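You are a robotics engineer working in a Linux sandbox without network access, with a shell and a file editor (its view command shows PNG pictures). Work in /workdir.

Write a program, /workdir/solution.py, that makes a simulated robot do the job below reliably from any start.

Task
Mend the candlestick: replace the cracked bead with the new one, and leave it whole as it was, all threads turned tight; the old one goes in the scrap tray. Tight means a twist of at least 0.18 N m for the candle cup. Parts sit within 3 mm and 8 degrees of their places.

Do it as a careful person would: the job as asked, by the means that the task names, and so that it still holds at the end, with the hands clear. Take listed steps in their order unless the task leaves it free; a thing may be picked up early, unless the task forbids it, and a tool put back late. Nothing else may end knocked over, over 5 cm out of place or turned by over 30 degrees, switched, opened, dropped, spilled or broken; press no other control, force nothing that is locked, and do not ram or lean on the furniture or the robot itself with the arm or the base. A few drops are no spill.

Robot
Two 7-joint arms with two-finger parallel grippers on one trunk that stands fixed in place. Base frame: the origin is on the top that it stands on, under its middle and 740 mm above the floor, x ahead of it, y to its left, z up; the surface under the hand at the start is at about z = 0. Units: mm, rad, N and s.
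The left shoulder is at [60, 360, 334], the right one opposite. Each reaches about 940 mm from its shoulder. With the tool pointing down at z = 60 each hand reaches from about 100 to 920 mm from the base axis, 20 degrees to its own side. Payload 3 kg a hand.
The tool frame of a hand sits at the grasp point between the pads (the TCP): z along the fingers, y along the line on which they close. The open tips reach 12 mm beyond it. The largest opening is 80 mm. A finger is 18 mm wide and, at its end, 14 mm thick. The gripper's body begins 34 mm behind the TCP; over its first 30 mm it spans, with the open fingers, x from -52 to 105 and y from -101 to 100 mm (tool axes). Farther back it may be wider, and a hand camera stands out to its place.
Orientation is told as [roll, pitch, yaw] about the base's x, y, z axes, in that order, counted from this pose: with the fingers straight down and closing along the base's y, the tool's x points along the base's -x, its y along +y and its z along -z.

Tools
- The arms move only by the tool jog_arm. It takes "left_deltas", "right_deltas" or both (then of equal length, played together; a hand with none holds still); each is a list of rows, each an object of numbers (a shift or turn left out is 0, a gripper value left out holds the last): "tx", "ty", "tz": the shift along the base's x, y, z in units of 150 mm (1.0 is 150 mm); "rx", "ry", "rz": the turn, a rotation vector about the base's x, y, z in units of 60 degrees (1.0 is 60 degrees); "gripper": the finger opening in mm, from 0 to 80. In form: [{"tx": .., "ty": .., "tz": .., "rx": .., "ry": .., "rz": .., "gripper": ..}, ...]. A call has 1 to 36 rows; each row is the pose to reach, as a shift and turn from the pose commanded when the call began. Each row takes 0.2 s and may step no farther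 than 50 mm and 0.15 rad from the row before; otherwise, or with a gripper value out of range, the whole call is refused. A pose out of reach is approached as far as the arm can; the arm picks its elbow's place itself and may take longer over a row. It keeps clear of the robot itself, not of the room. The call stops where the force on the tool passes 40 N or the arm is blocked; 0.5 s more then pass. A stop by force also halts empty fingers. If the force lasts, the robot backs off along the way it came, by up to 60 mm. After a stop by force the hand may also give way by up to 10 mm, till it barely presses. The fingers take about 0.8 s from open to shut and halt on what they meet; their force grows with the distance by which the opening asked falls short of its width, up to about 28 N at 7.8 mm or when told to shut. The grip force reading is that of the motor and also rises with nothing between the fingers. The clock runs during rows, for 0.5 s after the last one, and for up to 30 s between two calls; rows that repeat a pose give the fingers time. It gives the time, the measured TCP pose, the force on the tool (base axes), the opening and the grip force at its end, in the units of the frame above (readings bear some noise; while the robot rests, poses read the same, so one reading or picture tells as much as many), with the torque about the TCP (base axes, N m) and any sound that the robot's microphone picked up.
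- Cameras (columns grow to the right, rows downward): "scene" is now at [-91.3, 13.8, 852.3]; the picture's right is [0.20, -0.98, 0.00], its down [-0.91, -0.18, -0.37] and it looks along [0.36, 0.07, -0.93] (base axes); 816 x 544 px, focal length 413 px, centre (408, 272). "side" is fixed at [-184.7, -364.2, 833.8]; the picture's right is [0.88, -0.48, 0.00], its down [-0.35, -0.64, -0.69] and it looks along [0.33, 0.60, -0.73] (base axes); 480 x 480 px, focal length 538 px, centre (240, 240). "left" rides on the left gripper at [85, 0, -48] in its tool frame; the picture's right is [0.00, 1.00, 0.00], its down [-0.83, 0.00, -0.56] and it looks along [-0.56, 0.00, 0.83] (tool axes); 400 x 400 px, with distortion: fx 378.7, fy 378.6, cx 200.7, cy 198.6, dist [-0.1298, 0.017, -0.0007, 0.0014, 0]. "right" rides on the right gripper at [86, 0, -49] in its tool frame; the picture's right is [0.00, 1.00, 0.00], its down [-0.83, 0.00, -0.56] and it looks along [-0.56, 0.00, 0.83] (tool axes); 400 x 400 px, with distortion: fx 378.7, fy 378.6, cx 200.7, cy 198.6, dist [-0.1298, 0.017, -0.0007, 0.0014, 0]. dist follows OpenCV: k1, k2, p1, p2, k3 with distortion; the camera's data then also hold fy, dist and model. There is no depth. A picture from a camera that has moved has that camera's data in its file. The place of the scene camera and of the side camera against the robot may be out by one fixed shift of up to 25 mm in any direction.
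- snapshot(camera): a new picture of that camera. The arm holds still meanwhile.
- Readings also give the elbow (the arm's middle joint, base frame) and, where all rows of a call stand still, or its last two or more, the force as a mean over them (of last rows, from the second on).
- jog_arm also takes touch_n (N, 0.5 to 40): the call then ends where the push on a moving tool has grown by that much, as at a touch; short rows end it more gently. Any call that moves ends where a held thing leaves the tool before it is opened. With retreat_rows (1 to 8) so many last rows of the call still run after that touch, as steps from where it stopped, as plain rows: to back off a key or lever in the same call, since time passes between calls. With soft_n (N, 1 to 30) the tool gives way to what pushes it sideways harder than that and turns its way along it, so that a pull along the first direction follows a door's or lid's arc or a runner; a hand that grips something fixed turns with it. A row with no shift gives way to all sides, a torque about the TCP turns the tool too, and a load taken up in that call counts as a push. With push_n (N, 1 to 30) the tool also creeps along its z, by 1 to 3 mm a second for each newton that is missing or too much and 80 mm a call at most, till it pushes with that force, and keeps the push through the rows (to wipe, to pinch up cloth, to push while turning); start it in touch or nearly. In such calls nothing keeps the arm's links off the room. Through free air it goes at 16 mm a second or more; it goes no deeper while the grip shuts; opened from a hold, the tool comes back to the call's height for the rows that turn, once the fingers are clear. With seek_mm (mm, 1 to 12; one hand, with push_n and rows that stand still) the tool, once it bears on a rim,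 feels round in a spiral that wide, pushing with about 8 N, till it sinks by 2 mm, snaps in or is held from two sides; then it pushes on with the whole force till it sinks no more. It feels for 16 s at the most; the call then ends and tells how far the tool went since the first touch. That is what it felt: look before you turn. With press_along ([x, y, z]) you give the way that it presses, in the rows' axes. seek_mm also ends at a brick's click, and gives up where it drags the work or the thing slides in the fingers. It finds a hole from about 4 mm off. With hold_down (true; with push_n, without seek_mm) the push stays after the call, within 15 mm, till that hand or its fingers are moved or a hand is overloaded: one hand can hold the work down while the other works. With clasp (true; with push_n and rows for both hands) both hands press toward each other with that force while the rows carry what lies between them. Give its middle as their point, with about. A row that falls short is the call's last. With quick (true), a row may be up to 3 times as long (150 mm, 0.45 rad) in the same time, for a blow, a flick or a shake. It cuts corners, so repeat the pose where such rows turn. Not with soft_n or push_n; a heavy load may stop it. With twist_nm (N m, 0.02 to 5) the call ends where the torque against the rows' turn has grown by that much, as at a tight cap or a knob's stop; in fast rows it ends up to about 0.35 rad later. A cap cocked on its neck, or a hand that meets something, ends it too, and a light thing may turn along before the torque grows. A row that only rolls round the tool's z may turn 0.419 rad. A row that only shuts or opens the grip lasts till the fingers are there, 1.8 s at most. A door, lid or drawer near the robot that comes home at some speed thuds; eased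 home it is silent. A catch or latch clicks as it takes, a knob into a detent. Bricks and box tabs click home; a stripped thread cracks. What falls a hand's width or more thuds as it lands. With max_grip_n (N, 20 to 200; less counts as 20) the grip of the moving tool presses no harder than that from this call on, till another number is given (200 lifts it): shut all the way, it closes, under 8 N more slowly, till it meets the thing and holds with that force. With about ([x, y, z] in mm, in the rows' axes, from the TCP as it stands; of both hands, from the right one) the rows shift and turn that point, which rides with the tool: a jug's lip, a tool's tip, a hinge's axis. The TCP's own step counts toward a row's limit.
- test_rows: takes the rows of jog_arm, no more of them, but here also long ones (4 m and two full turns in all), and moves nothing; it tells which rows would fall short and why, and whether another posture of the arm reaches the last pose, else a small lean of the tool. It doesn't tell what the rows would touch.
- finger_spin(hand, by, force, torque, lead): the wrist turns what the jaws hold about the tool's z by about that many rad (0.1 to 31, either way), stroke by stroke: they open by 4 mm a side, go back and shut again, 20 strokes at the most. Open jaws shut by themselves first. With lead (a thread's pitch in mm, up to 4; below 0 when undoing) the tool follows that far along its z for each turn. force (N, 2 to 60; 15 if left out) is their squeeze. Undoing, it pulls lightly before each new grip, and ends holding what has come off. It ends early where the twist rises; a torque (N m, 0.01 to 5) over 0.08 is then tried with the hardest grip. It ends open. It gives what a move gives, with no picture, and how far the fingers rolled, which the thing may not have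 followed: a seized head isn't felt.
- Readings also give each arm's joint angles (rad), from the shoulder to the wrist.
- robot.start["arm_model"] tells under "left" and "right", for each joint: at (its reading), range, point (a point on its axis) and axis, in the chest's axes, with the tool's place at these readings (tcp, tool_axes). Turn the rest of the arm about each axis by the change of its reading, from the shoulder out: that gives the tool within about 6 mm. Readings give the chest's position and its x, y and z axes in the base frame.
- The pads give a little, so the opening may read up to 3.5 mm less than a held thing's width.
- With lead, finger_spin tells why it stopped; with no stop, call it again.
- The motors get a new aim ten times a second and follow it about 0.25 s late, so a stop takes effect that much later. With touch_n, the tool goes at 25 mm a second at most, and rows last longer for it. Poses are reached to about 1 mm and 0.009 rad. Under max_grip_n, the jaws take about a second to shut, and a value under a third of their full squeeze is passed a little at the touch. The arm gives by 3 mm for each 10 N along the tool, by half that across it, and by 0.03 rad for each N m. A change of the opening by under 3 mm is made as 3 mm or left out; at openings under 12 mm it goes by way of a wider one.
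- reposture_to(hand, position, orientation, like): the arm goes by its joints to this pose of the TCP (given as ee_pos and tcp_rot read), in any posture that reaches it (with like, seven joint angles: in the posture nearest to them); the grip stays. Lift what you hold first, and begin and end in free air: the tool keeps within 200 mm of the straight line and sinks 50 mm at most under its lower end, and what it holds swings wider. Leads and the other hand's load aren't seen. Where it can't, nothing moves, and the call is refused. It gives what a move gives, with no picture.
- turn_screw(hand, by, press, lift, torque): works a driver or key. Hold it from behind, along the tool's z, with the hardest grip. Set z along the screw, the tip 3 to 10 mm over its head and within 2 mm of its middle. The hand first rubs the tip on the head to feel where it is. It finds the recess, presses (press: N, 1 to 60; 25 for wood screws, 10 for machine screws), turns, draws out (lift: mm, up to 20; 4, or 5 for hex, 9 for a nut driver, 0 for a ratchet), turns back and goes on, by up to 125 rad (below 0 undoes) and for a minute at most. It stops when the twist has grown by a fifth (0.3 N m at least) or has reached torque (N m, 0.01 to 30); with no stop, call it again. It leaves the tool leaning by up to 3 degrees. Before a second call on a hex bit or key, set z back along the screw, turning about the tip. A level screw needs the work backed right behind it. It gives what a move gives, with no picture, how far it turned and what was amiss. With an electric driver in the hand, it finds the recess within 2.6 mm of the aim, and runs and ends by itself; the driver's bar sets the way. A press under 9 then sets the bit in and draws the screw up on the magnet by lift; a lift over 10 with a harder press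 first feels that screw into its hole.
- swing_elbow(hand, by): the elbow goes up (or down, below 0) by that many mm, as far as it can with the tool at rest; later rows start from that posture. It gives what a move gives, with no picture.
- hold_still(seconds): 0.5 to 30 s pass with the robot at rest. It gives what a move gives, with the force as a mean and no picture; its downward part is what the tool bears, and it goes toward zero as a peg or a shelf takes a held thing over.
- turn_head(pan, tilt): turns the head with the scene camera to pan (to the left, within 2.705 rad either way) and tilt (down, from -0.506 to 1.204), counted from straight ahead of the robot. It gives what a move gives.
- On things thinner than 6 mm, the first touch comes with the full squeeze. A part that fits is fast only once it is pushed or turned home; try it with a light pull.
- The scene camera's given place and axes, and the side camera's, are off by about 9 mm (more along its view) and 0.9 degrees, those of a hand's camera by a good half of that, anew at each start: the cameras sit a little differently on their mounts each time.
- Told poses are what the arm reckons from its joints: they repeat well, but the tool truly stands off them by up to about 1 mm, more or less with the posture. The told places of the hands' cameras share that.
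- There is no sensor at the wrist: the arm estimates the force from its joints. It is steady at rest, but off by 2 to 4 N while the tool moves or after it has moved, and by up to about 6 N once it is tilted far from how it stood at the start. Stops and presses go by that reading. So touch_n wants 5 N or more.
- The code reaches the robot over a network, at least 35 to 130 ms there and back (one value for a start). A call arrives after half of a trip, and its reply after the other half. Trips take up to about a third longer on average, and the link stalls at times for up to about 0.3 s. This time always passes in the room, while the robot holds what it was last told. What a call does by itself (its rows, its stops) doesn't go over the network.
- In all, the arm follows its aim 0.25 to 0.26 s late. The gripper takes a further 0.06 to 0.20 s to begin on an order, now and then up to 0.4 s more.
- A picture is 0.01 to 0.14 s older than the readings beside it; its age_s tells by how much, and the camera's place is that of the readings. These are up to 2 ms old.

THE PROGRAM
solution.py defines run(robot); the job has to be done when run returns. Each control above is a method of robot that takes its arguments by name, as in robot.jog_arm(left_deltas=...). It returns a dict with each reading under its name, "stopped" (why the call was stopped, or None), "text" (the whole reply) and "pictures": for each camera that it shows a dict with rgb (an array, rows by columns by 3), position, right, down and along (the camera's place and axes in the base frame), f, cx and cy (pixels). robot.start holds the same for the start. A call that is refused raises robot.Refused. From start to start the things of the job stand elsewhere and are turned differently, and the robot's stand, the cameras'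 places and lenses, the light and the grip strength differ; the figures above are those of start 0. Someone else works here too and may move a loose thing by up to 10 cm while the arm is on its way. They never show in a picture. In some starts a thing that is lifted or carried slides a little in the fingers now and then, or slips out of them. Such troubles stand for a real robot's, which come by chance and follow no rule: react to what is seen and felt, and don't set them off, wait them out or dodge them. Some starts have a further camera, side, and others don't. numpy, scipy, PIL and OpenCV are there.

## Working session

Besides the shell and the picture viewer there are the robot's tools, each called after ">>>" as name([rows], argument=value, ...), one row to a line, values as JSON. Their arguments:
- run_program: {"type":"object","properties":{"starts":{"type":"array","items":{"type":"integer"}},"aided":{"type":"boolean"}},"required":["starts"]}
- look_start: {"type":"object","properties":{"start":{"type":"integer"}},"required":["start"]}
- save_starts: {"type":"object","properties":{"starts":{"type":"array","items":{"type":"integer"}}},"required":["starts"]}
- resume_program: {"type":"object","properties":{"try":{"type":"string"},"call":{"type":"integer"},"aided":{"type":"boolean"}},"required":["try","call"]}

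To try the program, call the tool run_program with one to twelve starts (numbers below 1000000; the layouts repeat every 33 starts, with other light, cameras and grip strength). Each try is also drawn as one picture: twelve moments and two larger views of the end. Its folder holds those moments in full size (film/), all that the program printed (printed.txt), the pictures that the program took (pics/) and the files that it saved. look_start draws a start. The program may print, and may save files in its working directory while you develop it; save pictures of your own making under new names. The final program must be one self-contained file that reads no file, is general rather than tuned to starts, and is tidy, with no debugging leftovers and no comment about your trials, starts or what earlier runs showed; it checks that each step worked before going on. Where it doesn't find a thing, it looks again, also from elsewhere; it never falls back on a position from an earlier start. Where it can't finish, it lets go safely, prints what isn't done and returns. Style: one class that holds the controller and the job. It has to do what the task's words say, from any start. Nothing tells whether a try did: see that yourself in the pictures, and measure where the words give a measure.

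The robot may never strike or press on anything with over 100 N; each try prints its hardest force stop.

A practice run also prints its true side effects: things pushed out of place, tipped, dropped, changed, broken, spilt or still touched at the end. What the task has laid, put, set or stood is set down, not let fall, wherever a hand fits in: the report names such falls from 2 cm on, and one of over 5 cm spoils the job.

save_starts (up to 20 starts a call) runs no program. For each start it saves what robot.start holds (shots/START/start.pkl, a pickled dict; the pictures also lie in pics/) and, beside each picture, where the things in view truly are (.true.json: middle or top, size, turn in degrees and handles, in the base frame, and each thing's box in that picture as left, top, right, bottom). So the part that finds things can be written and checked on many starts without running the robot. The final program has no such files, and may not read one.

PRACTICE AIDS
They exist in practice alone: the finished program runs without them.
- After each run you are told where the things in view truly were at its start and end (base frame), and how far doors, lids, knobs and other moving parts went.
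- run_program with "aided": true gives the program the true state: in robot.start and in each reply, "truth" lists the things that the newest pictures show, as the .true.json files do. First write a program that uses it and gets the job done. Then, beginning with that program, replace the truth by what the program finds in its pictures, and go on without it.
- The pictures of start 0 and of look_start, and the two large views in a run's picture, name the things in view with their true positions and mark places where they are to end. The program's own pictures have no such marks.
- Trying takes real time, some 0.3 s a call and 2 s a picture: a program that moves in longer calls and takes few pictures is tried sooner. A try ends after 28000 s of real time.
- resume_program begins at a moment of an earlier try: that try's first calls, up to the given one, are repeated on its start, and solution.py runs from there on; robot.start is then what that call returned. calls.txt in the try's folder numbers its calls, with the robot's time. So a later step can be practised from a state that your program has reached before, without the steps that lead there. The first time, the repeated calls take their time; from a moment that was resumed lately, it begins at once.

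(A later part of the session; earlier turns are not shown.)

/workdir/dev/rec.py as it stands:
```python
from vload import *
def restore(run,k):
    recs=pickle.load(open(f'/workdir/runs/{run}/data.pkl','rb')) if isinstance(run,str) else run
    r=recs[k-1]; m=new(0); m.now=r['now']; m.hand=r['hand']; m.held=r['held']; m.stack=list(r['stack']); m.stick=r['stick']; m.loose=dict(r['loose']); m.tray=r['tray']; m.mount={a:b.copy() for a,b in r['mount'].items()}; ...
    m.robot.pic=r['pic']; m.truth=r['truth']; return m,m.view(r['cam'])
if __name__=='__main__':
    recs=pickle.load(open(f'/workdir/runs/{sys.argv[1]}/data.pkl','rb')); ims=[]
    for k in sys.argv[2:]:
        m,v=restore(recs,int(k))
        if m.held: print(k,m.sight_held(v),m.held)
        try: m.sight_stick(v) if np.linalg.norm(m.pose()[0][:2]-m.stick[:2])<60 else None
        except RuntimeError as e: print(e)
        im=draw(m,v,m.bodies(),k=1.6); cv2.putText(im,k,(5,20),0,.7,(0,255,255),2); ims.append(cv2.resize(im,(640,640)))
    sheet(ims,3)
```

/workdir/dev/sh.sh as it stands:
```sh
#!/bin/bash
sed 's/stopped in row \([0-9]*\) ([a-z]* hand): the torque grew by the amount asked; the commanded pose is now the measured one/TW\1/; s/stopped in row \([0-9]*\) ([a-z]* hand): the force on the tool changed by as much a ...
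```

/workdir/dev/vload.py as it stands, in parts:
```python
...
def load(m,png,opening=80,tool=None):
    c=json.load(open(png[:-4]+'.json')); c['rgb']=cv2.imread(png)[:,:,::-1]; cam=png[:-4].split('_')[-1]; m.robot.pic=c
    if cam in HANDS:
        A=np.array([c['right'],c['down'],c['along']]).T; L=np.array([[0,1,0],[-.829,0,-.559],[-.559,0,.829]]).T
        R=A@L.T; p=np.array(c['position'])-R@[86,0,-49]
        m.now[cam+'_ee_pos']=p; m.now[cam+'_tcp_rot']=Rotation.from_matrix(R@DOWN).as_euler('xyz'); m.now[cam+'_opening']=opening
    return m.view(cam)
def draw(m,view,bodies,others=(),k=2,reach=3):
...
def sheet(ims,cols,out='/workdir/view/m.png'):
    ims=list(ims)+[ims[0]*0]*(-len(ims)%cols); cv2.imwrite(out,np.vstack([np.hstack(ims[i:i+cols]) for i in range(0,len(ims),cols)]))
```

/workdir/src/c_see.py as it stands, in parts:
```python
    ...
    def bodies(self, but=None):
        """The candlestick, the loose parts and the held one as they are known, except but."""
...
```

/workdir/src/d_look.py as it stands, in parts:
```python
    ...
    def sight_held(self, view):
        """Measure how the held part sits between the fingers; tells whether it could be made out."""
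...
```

```bash
cd /workdir; cat dev/vload.py; cat dev/t13.py; ls runs | tail -30; bash dev/sh.sh 020_start22 200 | grep -n -A60 "pick (cup)" | head -120
```

```text
import sys,pickle,time,json,glob; sys.path.insert(0,'/workdir/dev')
import os
SRC=''.join(open(f).read() for f in sorted(glob.glob('/workdir/src/*.py')))
exec(SRC)
class Pic:
    class Refused(Exception): pass
    def __init__(s,n=0): s.start=pickle.load(open(f'/workdir/shots/{n}/start.pkl','rb'))
    def snapshot(s,camera): return {'pictures':{camera:s.pic}}
def new(n=0):
    m=Mender(Pic(n)); m.now=dict(m.now)
    if not hasattr(m,'cast'): m.cast={}; m.mount={c:np.zeros(6) for c in('left','right','scene','side')}
    return m
def load(m,png,opening=80,tool=None):
    c=json.load(open(png[:-4]+'.json')); c['rgb']=cv2.imread(png)[:,:,::-1]; cam=png[:-4].split('_')[-1]; m.robot.pic=c
    if cam in HANDS:
        A=np.array([c['right'],c['down'],c['along']]).T; L=np.array([[0,1,0],[-.829,0,-.559],[-.559,0,.829]]).T
        R=A@L.T; p=np.array(c['position'])-R@[86,0,-49]
        m.now[cam+'_ee_pos']=p; m.now[cam+'_tcp_rot']=Rotation.from_matrix(R@DOWN).as_euler('xyz'); m.now[cam+'_opening']=opening
    return m.view(cam)
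def draw(m,view,bodies,others=(),k=2,reach=3):
    im=cv2.resize(np.ascontiguousarray((255*(view['rgb'][:,:,::-1]/255)**.8).astype(np.uint8)),None,fx=k,fy=k,interpolation=cv2.INTER_CUBIC)
    for i,pts,n,col in m.outlines(view,bodies,others)[0]:
        uv=m.project(view,bodies[i][1]+pts@bodies[i][2].T); off,ok=m.edges(view,uv,n,col,reach)
        for p,nn,o,g in zip(uv,n,off,ok):
            q=((p+.5)*k-.5); e=((p+nn*o*5+.5)*k-.5)
            if g: cv2.line(im,tuple(np.round(q).astype(int)),tuple(np.round(e).astype(int)),(255,255,0),1)
            cv2.circle(im,tuple(np.round(q).astype(int)),1,(0,255,0) if g and abs(o)<1.2 else (0,0,255),-1)
    return im
def sheet(ims,cols,out='/workdir/view/m.png'):
    ims=list(ims)+[ims[0]*0]*(-len(ims)%cols); cv2.imwrite(out,np.vstack([np.hstack(ims[i:i+cols]) for i in range(0,len(ims),cols)]))
from rec import *
T={"new": "bead", "cracked": "cracked bead", "flat": "flat bead", "small": "small bead", "cup": "candle cup"}
for run in sys.argv[1:]:
    recs=pickle.load(open(f'/workdir/runs/{run}/data.pkl','rb'))
    for k in range(1,len(recs)+1):
        if recs[k-1]['cam']=='scene': continue
        m,v=restore(recs,k); t0=time.time()
        if m.held:
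            h0=m.held; ok=m.sight_held(v); p,R=m.pose(); t=m.truth[T[h0[0]]]
            print(run,k,'held',h0[0],ok,'shift',(m.held[1]-h0[1]).round(1),'dtilt %.1f'%math.degrees(math.acos(min(1,m.held[2]@h0[2]))),'err',(p+R@m.held[1]-t['centre']).round(1),'tilt %.1f'%math.degrees(math.acos(min(1,(R@m.held[2])[2]))),t['tilt'],'%.1fs'%(time.time()-t0))
            continue
        for name in list(m.loose):
            if np.linalg.norm(m.loose[name][0]-m.pose()[0])<75:
                t=m.truth[T[name]]; sc=m.locate(v,name,m.loose[name][0]*[1,1,0]+PARTS[name]['height']/2*UP,130)[2]
                try: c,a=m.sight_loose(v,name); print(run,k,"loose",name,'score %.2f'%sc,'err',(c-t['centre']).round(1),'tilt %.0f'%math.degrees(math.acos(min(1,a[2]))),t['tilt'],'%.1fs'%(time.time()-t0))
                except RuntimeError as e: print(run,k,'loose',name,sc,e)
008_start0
009_start0
010_start0
011_start15
012_start0
013_start0
014_start22
014_start7
015_start22
015_start7
016_start0
016_start22
016_start5
017_start0
018_start0
019_start0
020_start1
020_start10
020_start11
020_start15
020_start2
020_start22
020_start3
020_start4
020_start6
020_start7
020_start8
020_start9
021_start6
022_start15
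228:[250] t=378 cpu=34 pick (cup) right
229-entered row 9 q [1.13,0.26,-0.02,2.5,0.01,0.38,-1.44] p [270.0,59.1,85.7] t=383
230-[253] picture 35 right
231-locate cup ([249.68,63.8,20.0],0.00,0.71) true [271,60,20] y95 t0
232-loose cup ([269.9,60.56,20.0],[0.0,-0.0,1.0]) true [271,60,20] y95 t0
233-[255] {'touch_n': 10} p[270.1,61.4,26.5] yaw 2.54 F[0.4,1.3,2.9] M[-0.04,0.11,0.09] op 48.4  None 
234-settle True [[0.4,-0.66,-0.6,0.06],[0.2,0.84,0.5,0.06],[-0.3,-0.16,0.2,0.06]]
235-seized (cup,[-0.05,-0.0,5.9],[-0.0,-0.0,-1.0]) op 29.8 grip 25.1 true [271,59,20] y96 t0 foot [203,146,81] y-116 t0
236-[260] t=394 cpu=35 thread () right
237-entered row 12 q [1.35,0.11,0.01,2.31,0.0,0.72,-1.79] p [170.8,146.7,197.9] t=398
238-[263] picture 36 right
239-held True (cup,[3.33,-0.04,2.93],[-0.0,-0.0,-1.0]) world [174.11,146.73,194.96] tilt 0.1 true [172,147,192] y130 t0
240-fit [0.22,-0.29,-0.0,0.0,0.28,0.08,0.03,-0.2,-0.26,-0.15,-0.53,-0.51] support [1.0,1.0,1.0,1.0,0.95,0.78]
241-stick [202.5,146.39,-0.0] top [201.97,145.88,140.0] true [203,146,81] y-116 t0 [203,146,140] y-65 t0
242-settle True [[-0.29,0.85,0.26,0.55],[-0.39,-0.15,0.06,0.17],[0.81,-0.35,-0.34,0.17],[-0.29,0.95,0.46,0.13]]
243-[269] {'touch_n': 6} p[198.9,146.8,187.5] yaw 3.14 F[-0.1,0.3,0.5] M[-0.04,0.15,0.15] op 29.8 [1.304,0.143,0.0,2.299,0.007,0.698,-1.843] TOUCH4
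244-Trouble: the candle cup didn't find the rod.
245-[270] t=406 cpu=37 thread () right
246-entered row 12 q [1.33,0.11,0.03,2.32,0.0,0.71,-1.78] p [167.3,146.4,195.4] t=407
247-[272] picture 37 right
248-held True (cup,[3.56,-0.15,2.26],[-0.0,-0.0,-1.0]) world [170.85,146.56,193.13] tilt 0.1 true [169,146,189] y130 t0
249-fit [-0.11,0.12,0.0,0.0,0.21,0.08,-0.02,-0.22,-0.36,-0.15,-0.72,-0.53] support [1.0,1.0,1.0,1.0,0.96,1.0]
250-stick [202.39,146.51,0.0] top [201.67,145.98,140.0] true [203,146,81] y-116 t0 [203,146,140] y-65 t0
251-settle True [[0.02,-0.06,0.73,0.08],[-0.08,-0.06,0.33,0.15],[-0.08,-0.06,0.33,0.15],[-0.18,0.04,0.33,0.48]]
252-[278] {'touch_n': 6} p[197.9,146.9,187.6] yaw -3.14 F[0.0,-0.6,0.3] M[-0.06,0.04,0.19] op 29.8 [1.286,0.143,0.019,2.299,-0.007,0.696,-1.834] TOUCH3
253-Trouble: the candle cup didn't find the rod.
254-[279] t=415 cpu=38 thread () right
255-entered row 12 q [1.31,0.11,0.05,2.32,-0.0,0.71,-1.78] p [166.8,146.7,194.0] t=416
256-[281] picture 38 right
257-held True (cup,[3.44,-0.06,2.03],[-0.0,-0.0,-1.0]) world [170.23,146.78,191.95] tilt 0.1 true [168,147,188] y130 t0
258-fit [-0.25,0.04,0.0,0.0,0.32,0.08,0.06,-0.2,-0.24,-0.17,-0.62,-0.52] support [1.0,1.0,1.0,1.0,0.96,0.95]
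259-stick [202.14,146.55,0.0] top [201.52,146.03,140.0] true [203,146,81] y-116 t0 [203,146,140] y-65 t0
260-settle True [[-0.79,-0.17,0.36,0.06],[0.21,-0.37,0.36,0.33],[0.71,0.73,0.26,0.17],[-0.29,-0.27,0.46,0.17]]
261-[287] {'touch_n': 6} p[199.4,145.9,187.0] yaw -3.14 F[2.3,1.9,0.0] M[-0.09,0.01,0.0] op 29.8 [1.363,0.143,-0.063,2.299,0.016,0.7,-1.852] TOUCH4
262-Trouble: the candle cup didn't find the rod.
263-[288] t=423 cpu=39 thread () right
264-entered row 12 q [1.39,0.11,-0.03,2.32,0.01,0.71,-1.78] p [166.6,146.5,194.2] t=424
265-[290] picture 39 right
266-held True (cup,[3.25,-0.23,2.23],[-0.0,-0.0,-1.0]) world [169.84,146.73,191.96] tilt 0.1 true [168,146,188] y130 t0
267-fit [0.03,-0.05,0.0,0.0,0.37,0.09,0.06,-0.19,-0.17,-0.12,-0.55,-0.44] support [1.0,1.0,1.0,1.0,0.95,1.0]
268-stick [202.17,146.5,0.0] top [201.62,146.07,140.0] true [203,146,81] y-116 t0 [203,146,140] y-65 t0
269-[290] t=424 cpu=41 park () right
270-entered row 67 q [0.96,0.16,0.29,2.7,-0.13,0.3,-2.29] p [177.1,28.1,82.3] t=430
271-[293] picture 40 right
272-held True (cup,[3.57,-0.73,2.45],[-0.0,-0.0,-1.0]) world [179.82,30.5,79.83] tilt 0.2 true [178,29,76] y160 t0
273-[294] {'touch_n': 14} p[177.5,27.2,33.3] yaw -2.61 F[-0.1,0.6,-2.7] M[-0.16,0.05,0.15] op 29.8  None 
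274-[295] {'touch_n': 10} p[177.6,27.9,26.2] yaw -2.61 F[0.7,0.5,-2.6] M[-0.11,0.07,0.21] op 29.8  None 
275-[296] {'touch_n': 6} p[177.8,28.3,26.2] yaw -2.62 F[0.0,0.1,-0.7] M[-0.18,0.02,0.17] op 29.8 [1.068,0.356,0.138,2.649,-0.321,0.15,-2.15] TOUCH3
276-[299] picture 41 right
277-locate cup ([172.13,24.39,20.0],0.00,0.77) true [179,29,20] y160 t0
278-loose cup ([177.81,28.78,20.0],[0.0,0.0,1.0]) true [179,29,20] y160 t0
279:[299] t=438 cpu=43 pick (cup) right
280-entered row 100 q [0.9,0.15,0.34,2.7,-0.17,0.31,-2.41] p [177.2,28.8,85.6] t=440
281-[301] picture 42 right
282-locate cup ([173.34,23.07,20.0],0.00,0.73) true [179,29,20] y160 t0
283-loose cup ([178.09,28.89,20.0],[0.0,0.0,1.0]) true [179,29,20] y160 t0
284-[303] {'touch_n': 10} p[178.7,28.7,26.1] yaw -2.48 F[1.5,0.4,-0.7] M[-0.01,0.22,0.17] op 49.7  None 
285-settle True [[0.41,0.11,0.2,0.27],[-0.49,-0.39,0.2,0.22],[0.01,0.81,-0.0,0.37],[-0.09,-0.69,-0.3,0.5]]
286-seized (cup,[0.2,-0.0,5.7],[-0.0,0.0,-1.0]) op 29.8 grip 24.6 true [179,29,20] y160 t0 foot [203,146,81] y-116 t0
287-[309] t=450 cpu=44 thread () right
288-entered row 13 q [1.07,0.09,0.28,2.34,-0.04,0.72,-2.03] p [170.7,138.3,198.0] t=454
289-[312] picture 43 right
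290-held True (cup,[3.23,-0.39,2.22],[-0.0,0.0,-1.0]) world [173.71,139.53,195.78] tilt 0.2 true [172,139,192] y138 t0
291-fit [0.32,-0.05,-0.0,0.0,0.26,0.06,-0.02,-0.21,-0.25,-0.12,-0.5,-0.51] support [1.0,1.0,1.0,1.0,0.95,0.89]
292-stick [202.48,146.45,-0.0] top [201.98,145.95,140.0] true [203,146,81] y-116 t0 [203,146,140] y-65 t0
293-settle True [[-0.89,0.43,0.48,0.25],[-0.09,0.33,0.18,0.4],[0.11,-0.37,0.18,0.38],[0.21,0.13,0.18,0.32]]
294-[318] {'touch_n': 6} p[198.8,145.2,187.4] yaw -2.87 F[1.0,0.3,1.0] M[-0.19,0.12,-0.07] op 29.8 [1.037,0.145,0.265,2.302,-0.056,0.698,-2.073] TOUCH3
295-Trouble: the candle cup didn't find the rod.
296-[319] t=461 cpu=46 thread () right
297-entered row 13 q [1.06,0.09,0.3,2.35,-0.04,0.7,-2.02] p [168.5,136.9,194.6] t=462
298-[321] picture 44 right
299-held True (cup,[3.05,-0.54,2.13],[-0.0,0.0,-1.0]) world [171.3,138.23,192.47] tilt 0.1 true [169,137,189] y138 t0
300-fit [-0.11,0.19,0.0,-0.0,0.25,0.08,0.02,-0.18,-0.23,-0.1,-0.52,-0.49] support [1.0,1.0,1.0,1.0,0.96,0.95]
301-stick [202.37,146.64,0.0] top [201.86,146.16,140.0] true [203,146,81] y-116 t0 [203,146,140] y-65 t0
302-settle True [[0.87,0.17,0.07,0.17],[-0.13,0.17,0.07,0.44],[-0.53,-0.53,0.17,0.17],[-0.53,-0.33,0.17,0.17]]
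303-[327] {'touch_n': 6} p[201.5,145.6,181.7] yaw -2.88 F[3.0,1.4,0.4] M[-0.16,0.23,0.21] op 29.8 [1.141,0.155,0.157,2.302,-0.037,0.686,-2.082] TOUCH6
304-Trouble: the candle cup didn't find the rod.
305-[328] t=470 cpu=47 thread () right
306-entered row 13 q [1.16,0.09,0.19,2.35,-0.03,0.7,-2.03] p [168.1,137.4,194.5] t=471
307-[330] picture 45 right
308-held True (cup,[3.34,-0.37,2.05],[-0.0,0.0,-1.0]) world [171.23,138.62,192.45] tilt 0.2 true [169,137,189] y137 t0
309-fit [-2.92,-1.5,0.0,0.0,0.22,-0.0,-0.05,-0.26,-0.04,-0.2,-0.6,-0.06] support [1.0,1.0,1.0,1.0,0.97,1.0]
310-stick [199.45,145.15,0.0] top [198.85,145.09,140.0] true [200,145,81] y-116 t0 [200,145,140] y-64 t0
311-settle True [[0.11,-1.0,0.34,0.13],[0.11,0.5,0.34,0.35],[0.01,0.6,0.34,0.35],[-0.09,-0.4,0.24,0.38]]
312-[336] {'touch_n': 6} p[196.0,144.4,187.3] yaw -2.88 F[0.0,0.2,1.0] M[0.05,0.1,0.17] op 29.8 [1.131,0.14,0.178,2.306,-0.045,0.703,-2.063] TOUCH3
313-Trouble: the candle cup didn't find the rod.
314-[337] t=478 cpu=48 thread () right
315-entered row 13 q [1.15,0.09,0.21,2.36,-0.02,0.7,-2.03] p [165.3,135.7,194.3] t=479
316-[339] picture 46 right
317-held True (cup,[3.31,-0.34,1.61],[-0.0,0.0,-1.0]) world [168.41,136.88,192.68] tilt 0.1 true [166,136,188] y137 t0
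318-fit [0.0,-0.34,0.0,-0.0,0.21,0.0,-0.01,-0.23,-0.04,-0.16,-0.62,-0.01] support [1.0,1.0,1.0,1.0,0.96,0.95]
319-stick [199.46,144.81,0.0] top [198.84,144.8,140.0] true [200,145,81] y-116 t0 [200,145,140] y-64 t0
320-[339] t=479 cpu=49 park () right
321-entered row 56 q [1.04,0.19,0.09,2.63,-0.05,0.32,-3.02] p [238.3,26.9,81.5] t=484
322-[342] picture 47 right
323-held True (cup,[3.86,-0.7,1.84],[-0.0,0.0,-1.0]) world [239.61,30.59,79.64] tilt 0.2 true [239,28,76] y-178 t0
324-[343] {'touch_n': 14} p[239.1,26.9,33.3] yaw -2.09 F[0.1,0.7,-1.8] M[0.09,0.11,0.31] op 29.8  None 
325-[344] {'touch_n': 10} p[238.3,25.9,25.8] yaw -2.09 F[-0.7,-0.3,3.3] M[0.06,0.17,0.28] op 29.8  None 
326-[345] {'touch_n': 6} p[238.2,25.8,25.8] yaw -2.09 F[-0.2,0.0,0.5] M[0.08,0.09,0.27] op 29.8 [1.059,0.375,0.054,2.601,-0.124,0.168,-2.958] TOUCH3
327-[348] picture 48 right
328-locate cup ([227.07,19.78,20.0],0.00,0.80) true [239,26,20] y-178 t0
329-loose cup ([238.0,26.29,20.0],[-0.0,0.0,1.0]) true [239,26,20] y-178 t0
330:[348] t=492 cpu=51 pick (cup) right
331-entered row 65 q [0.99,0.18,0.13,2.64,-0.08,0.32,-3.02] p [238.0,25.6,85.8] t=494
332-[350] picture 49 right
333-locate cup ([226.23,18.2,20.0],0.00,0.79) true [239,26,20] y-178 t0
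334-loose cup ([237.91,26.15,20.0],[0.0,0.0,1.0]) true [239,26,20] y-178 t0
335-[352] {'touch_n': 10} p[237.5,25.8,25.7] yaw -2.07 F[1.3,0.2,0.6] M[-0.02,0.22,0.12] op 49.8  None 
336-settle True [[-0.11,0.95,0.9,0.39],[0.29,0.05,-0.0,0.46],[0.39,-0.05,-0.2,0.57],[-0.61,-0.15,-0.2,0.31]]
337-seized (cup,[0.13,0.0,5.8],[0.0,-0.01,-1.0]) op 29.8 grip 25.5 true [238,27,20] y-178 t0 foot [200,145,81] y-116 t0
338-[358] t=505 cpu=52 thread () right
339-entered row 13 q [1.17,0.08,0.19,2.36,-0.02,0.7,-2.04] p [168.2,136.8,198.1] t=509
340-[361] picture 50 right
341-held True (cup,[3.25,-0.19,2.13],[0.0,-0.01,-1.0]) world [171.28,137.85,195.97] tilt 0.2 true [169,137,192] y136 t0
342-fit [-0.23,0.23,0.0,0.0,0.27,0.01,0.01,-0.26,-0.01,-0.17,-0.61,-0.06] support [1.0,1.0,1.0,1.0,0.99,1.0]
343-stick [199.23,145.04,0.0] top [198.61,144.98,140.0] true [200,145,81] y-116 t0 [200,145,140] y-64 t0
344-settle True [[-0.48,-0.3,-0.13,0.22],[0.62,-0.2,-0.33,0.22],[-0.58,-0.1,0.37,0.57],[0.52,0.7,-0.03,0.22]]
345-[367] {'touch_n': 6} p[197.7,144.5,185.8] yaw -2.87 F[1.0,0.1,-0.2] M[0.04,0.13,0.04] op 29.8 [1.133,0.141,0.171,2.313,-0.037,0.684,-2.08] TOUCH5
346-Trouble: the candle cup didn't find the rod.
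347-[368] t=516 cpu=54 thread () right
```

```bash
cd /workdir/dev; cat > t20.py <<'E'
from rec import *
ims=[]
for run,k in (('020_start22',36),('020_start4',37),('020_start1',0),):
    recs=pickle.load(open(f'/workdir/runs/{run}/data.pkl','rb'))
    if not k: k=[i+1 for i,r in enumerate(recs) if r['held'] and r['held'][0]=='cup'][-1]
    m,v=restore(recs,k); print(run,k,m.held,m.mount[m.hand].round(4))
    b=m.bodies()[-1:]
    im=draw(m,v,b,k=3); m.sight_held(v); im2=draw(m,v,m.bodies()[-1:],k=3); print(m.held)
    ims+=[im[60:760,250:950],im2[60:760,250:950]]
sheet([ims[i] for i in (0,2,4,1,3,5)],3)
E
python3 t20.py
```

```text
020_start22 36 ('cup', array([-0.05257495, -0.        ,  5.90141068]), array([-0.0029979 , -0.00199925, -0.99999351])) [-2.7684e+00  3.4448e+00  3.5560e-01 -1.7000e-03 -5.3000e-03 -2.0000e-04]
('cup', array([ 3.32551172, -0.03774591,  2.92656935]), array([-0.00299882, -0.00199925, -0.99999351]))
020_start4 37 ('cup', array([0.04629959, 0.        , 5.90020772]), array([ 4.00208404e-03,  1.53794367e-06, -9.99991992e-01])) [-4.9979e+00  2.2553e+00  9.7300e-02 -1.3000e-03  2.9000e-03 -7.4000e-03]
('cup', array([ 3.66689295, -0.17379048,  1.77797141]), array([ 4.00067074e-03,  1.54085539e-06, -9.99991997e-01]))
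020_start1 36 ('cup', array([0.089942, 0.      , 5.300501]), array([ 5.00110326e-03,  1.10434384e-06, -9.99987494e-01])) [ 1.4240e-01  1.4111e+00 -6.3585e+00 -4.3000e-03 -1.0100e-02  2.4000e-03]
('cup', array([ 0.62284842, -0.61188265,  4.35379017]), array([ 5.00109925e-03,  1.10444687e-06, -9.99987494e-01]))
```

View /workdir/view/m.png

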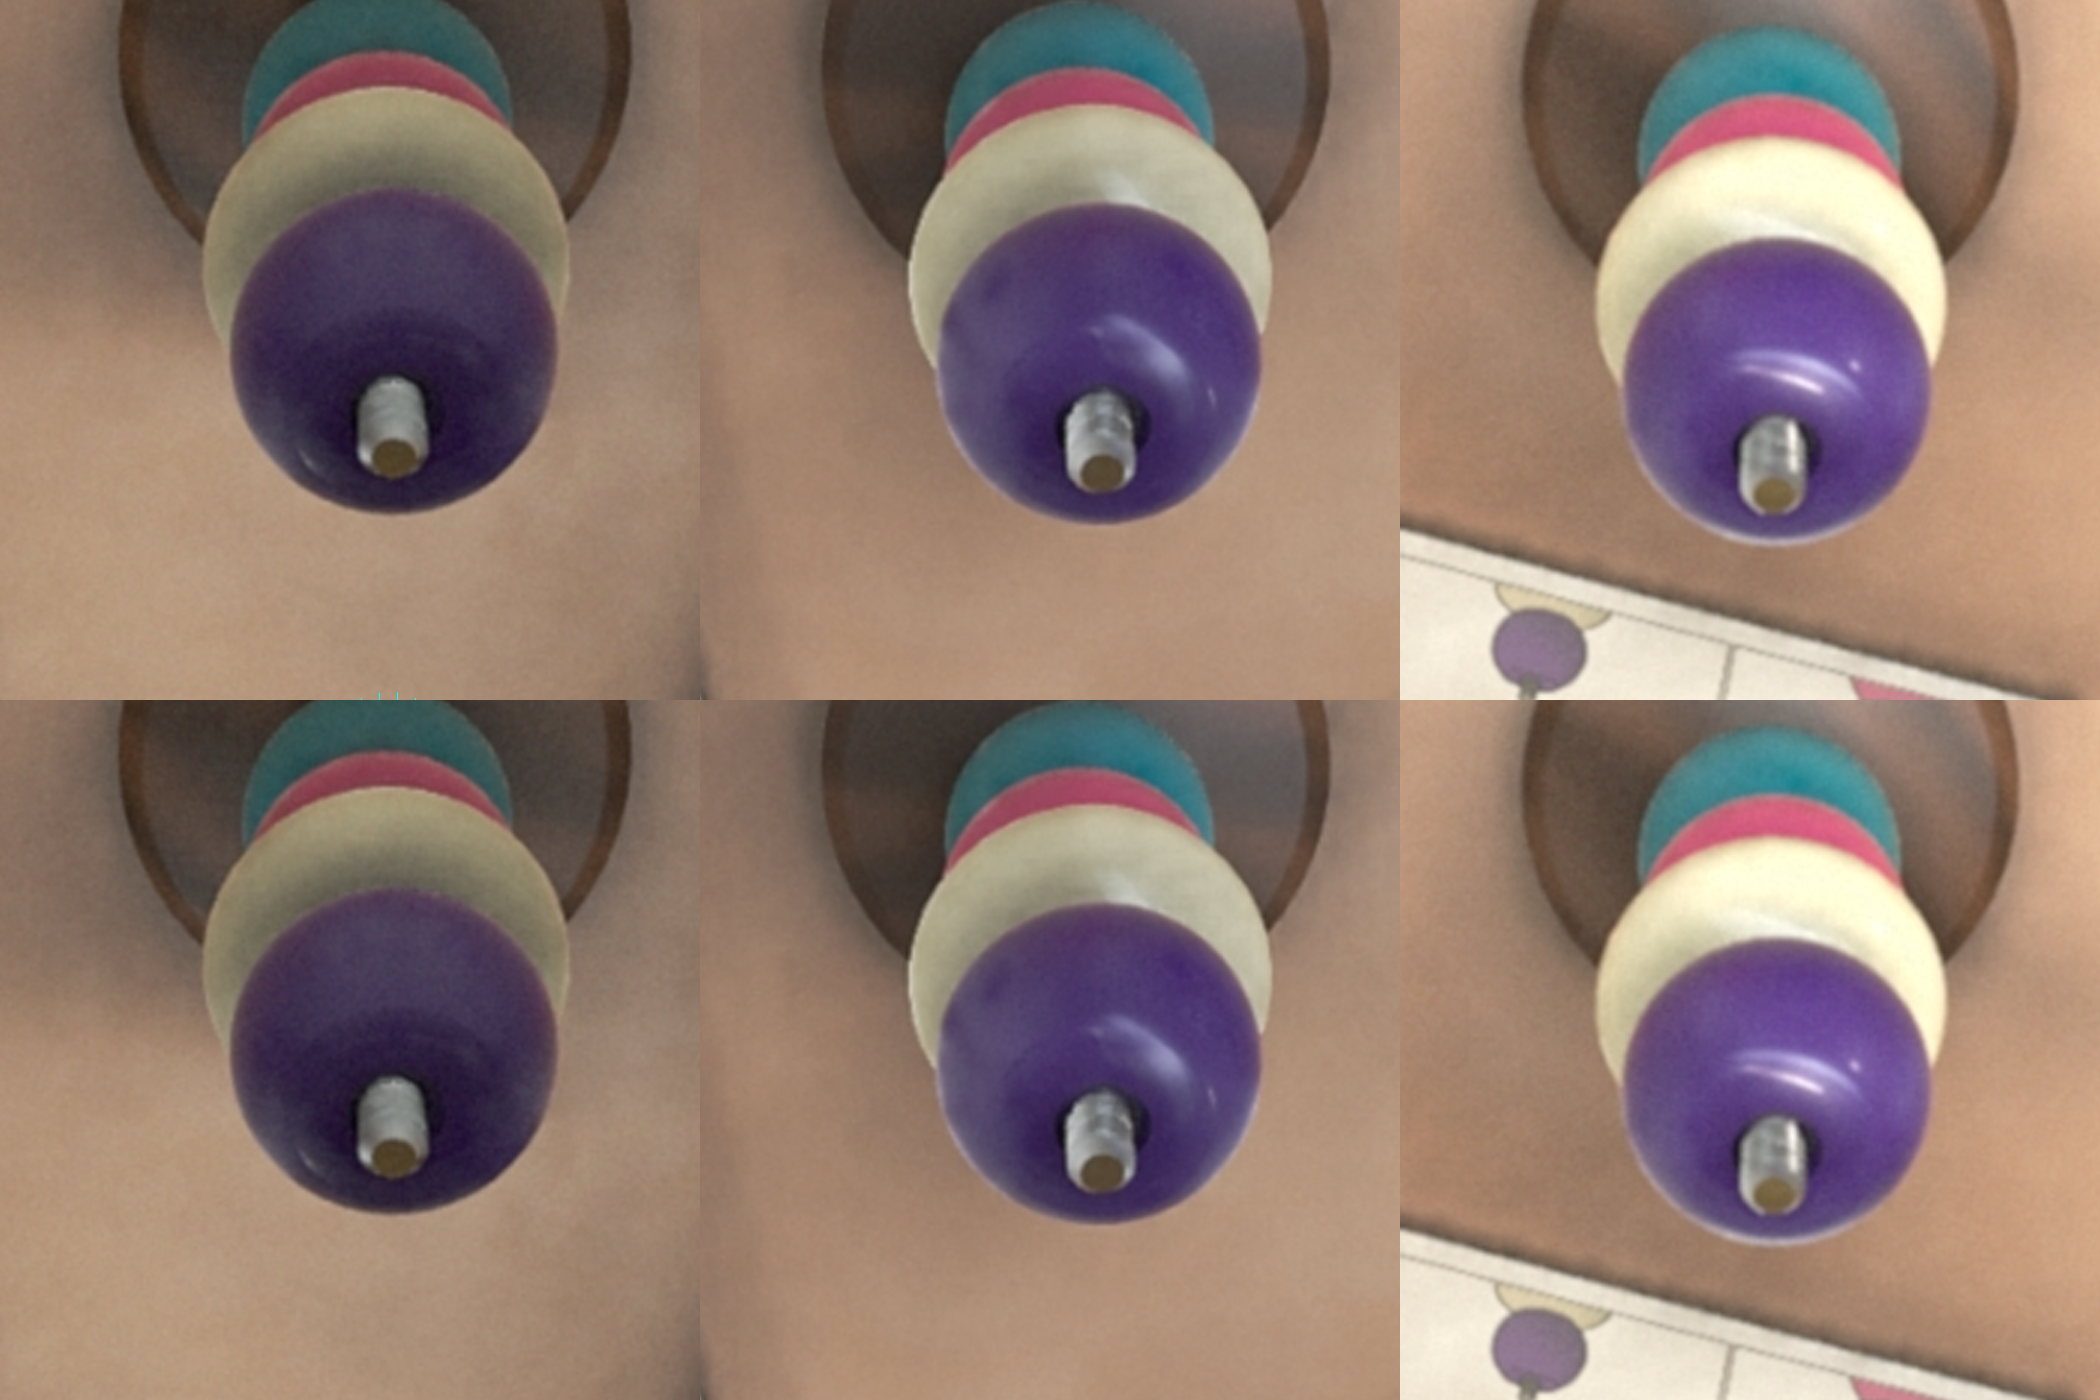

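```bash
cd /workdir/dev; sed -i 's/im\[60:760,250:950\],im2\[60:760,250:950\]/im[700:1200,300:950],im2[700:1200,300:950]/' t20.py; python3 t20.py >/dev/null
```

```text
(no output)
```

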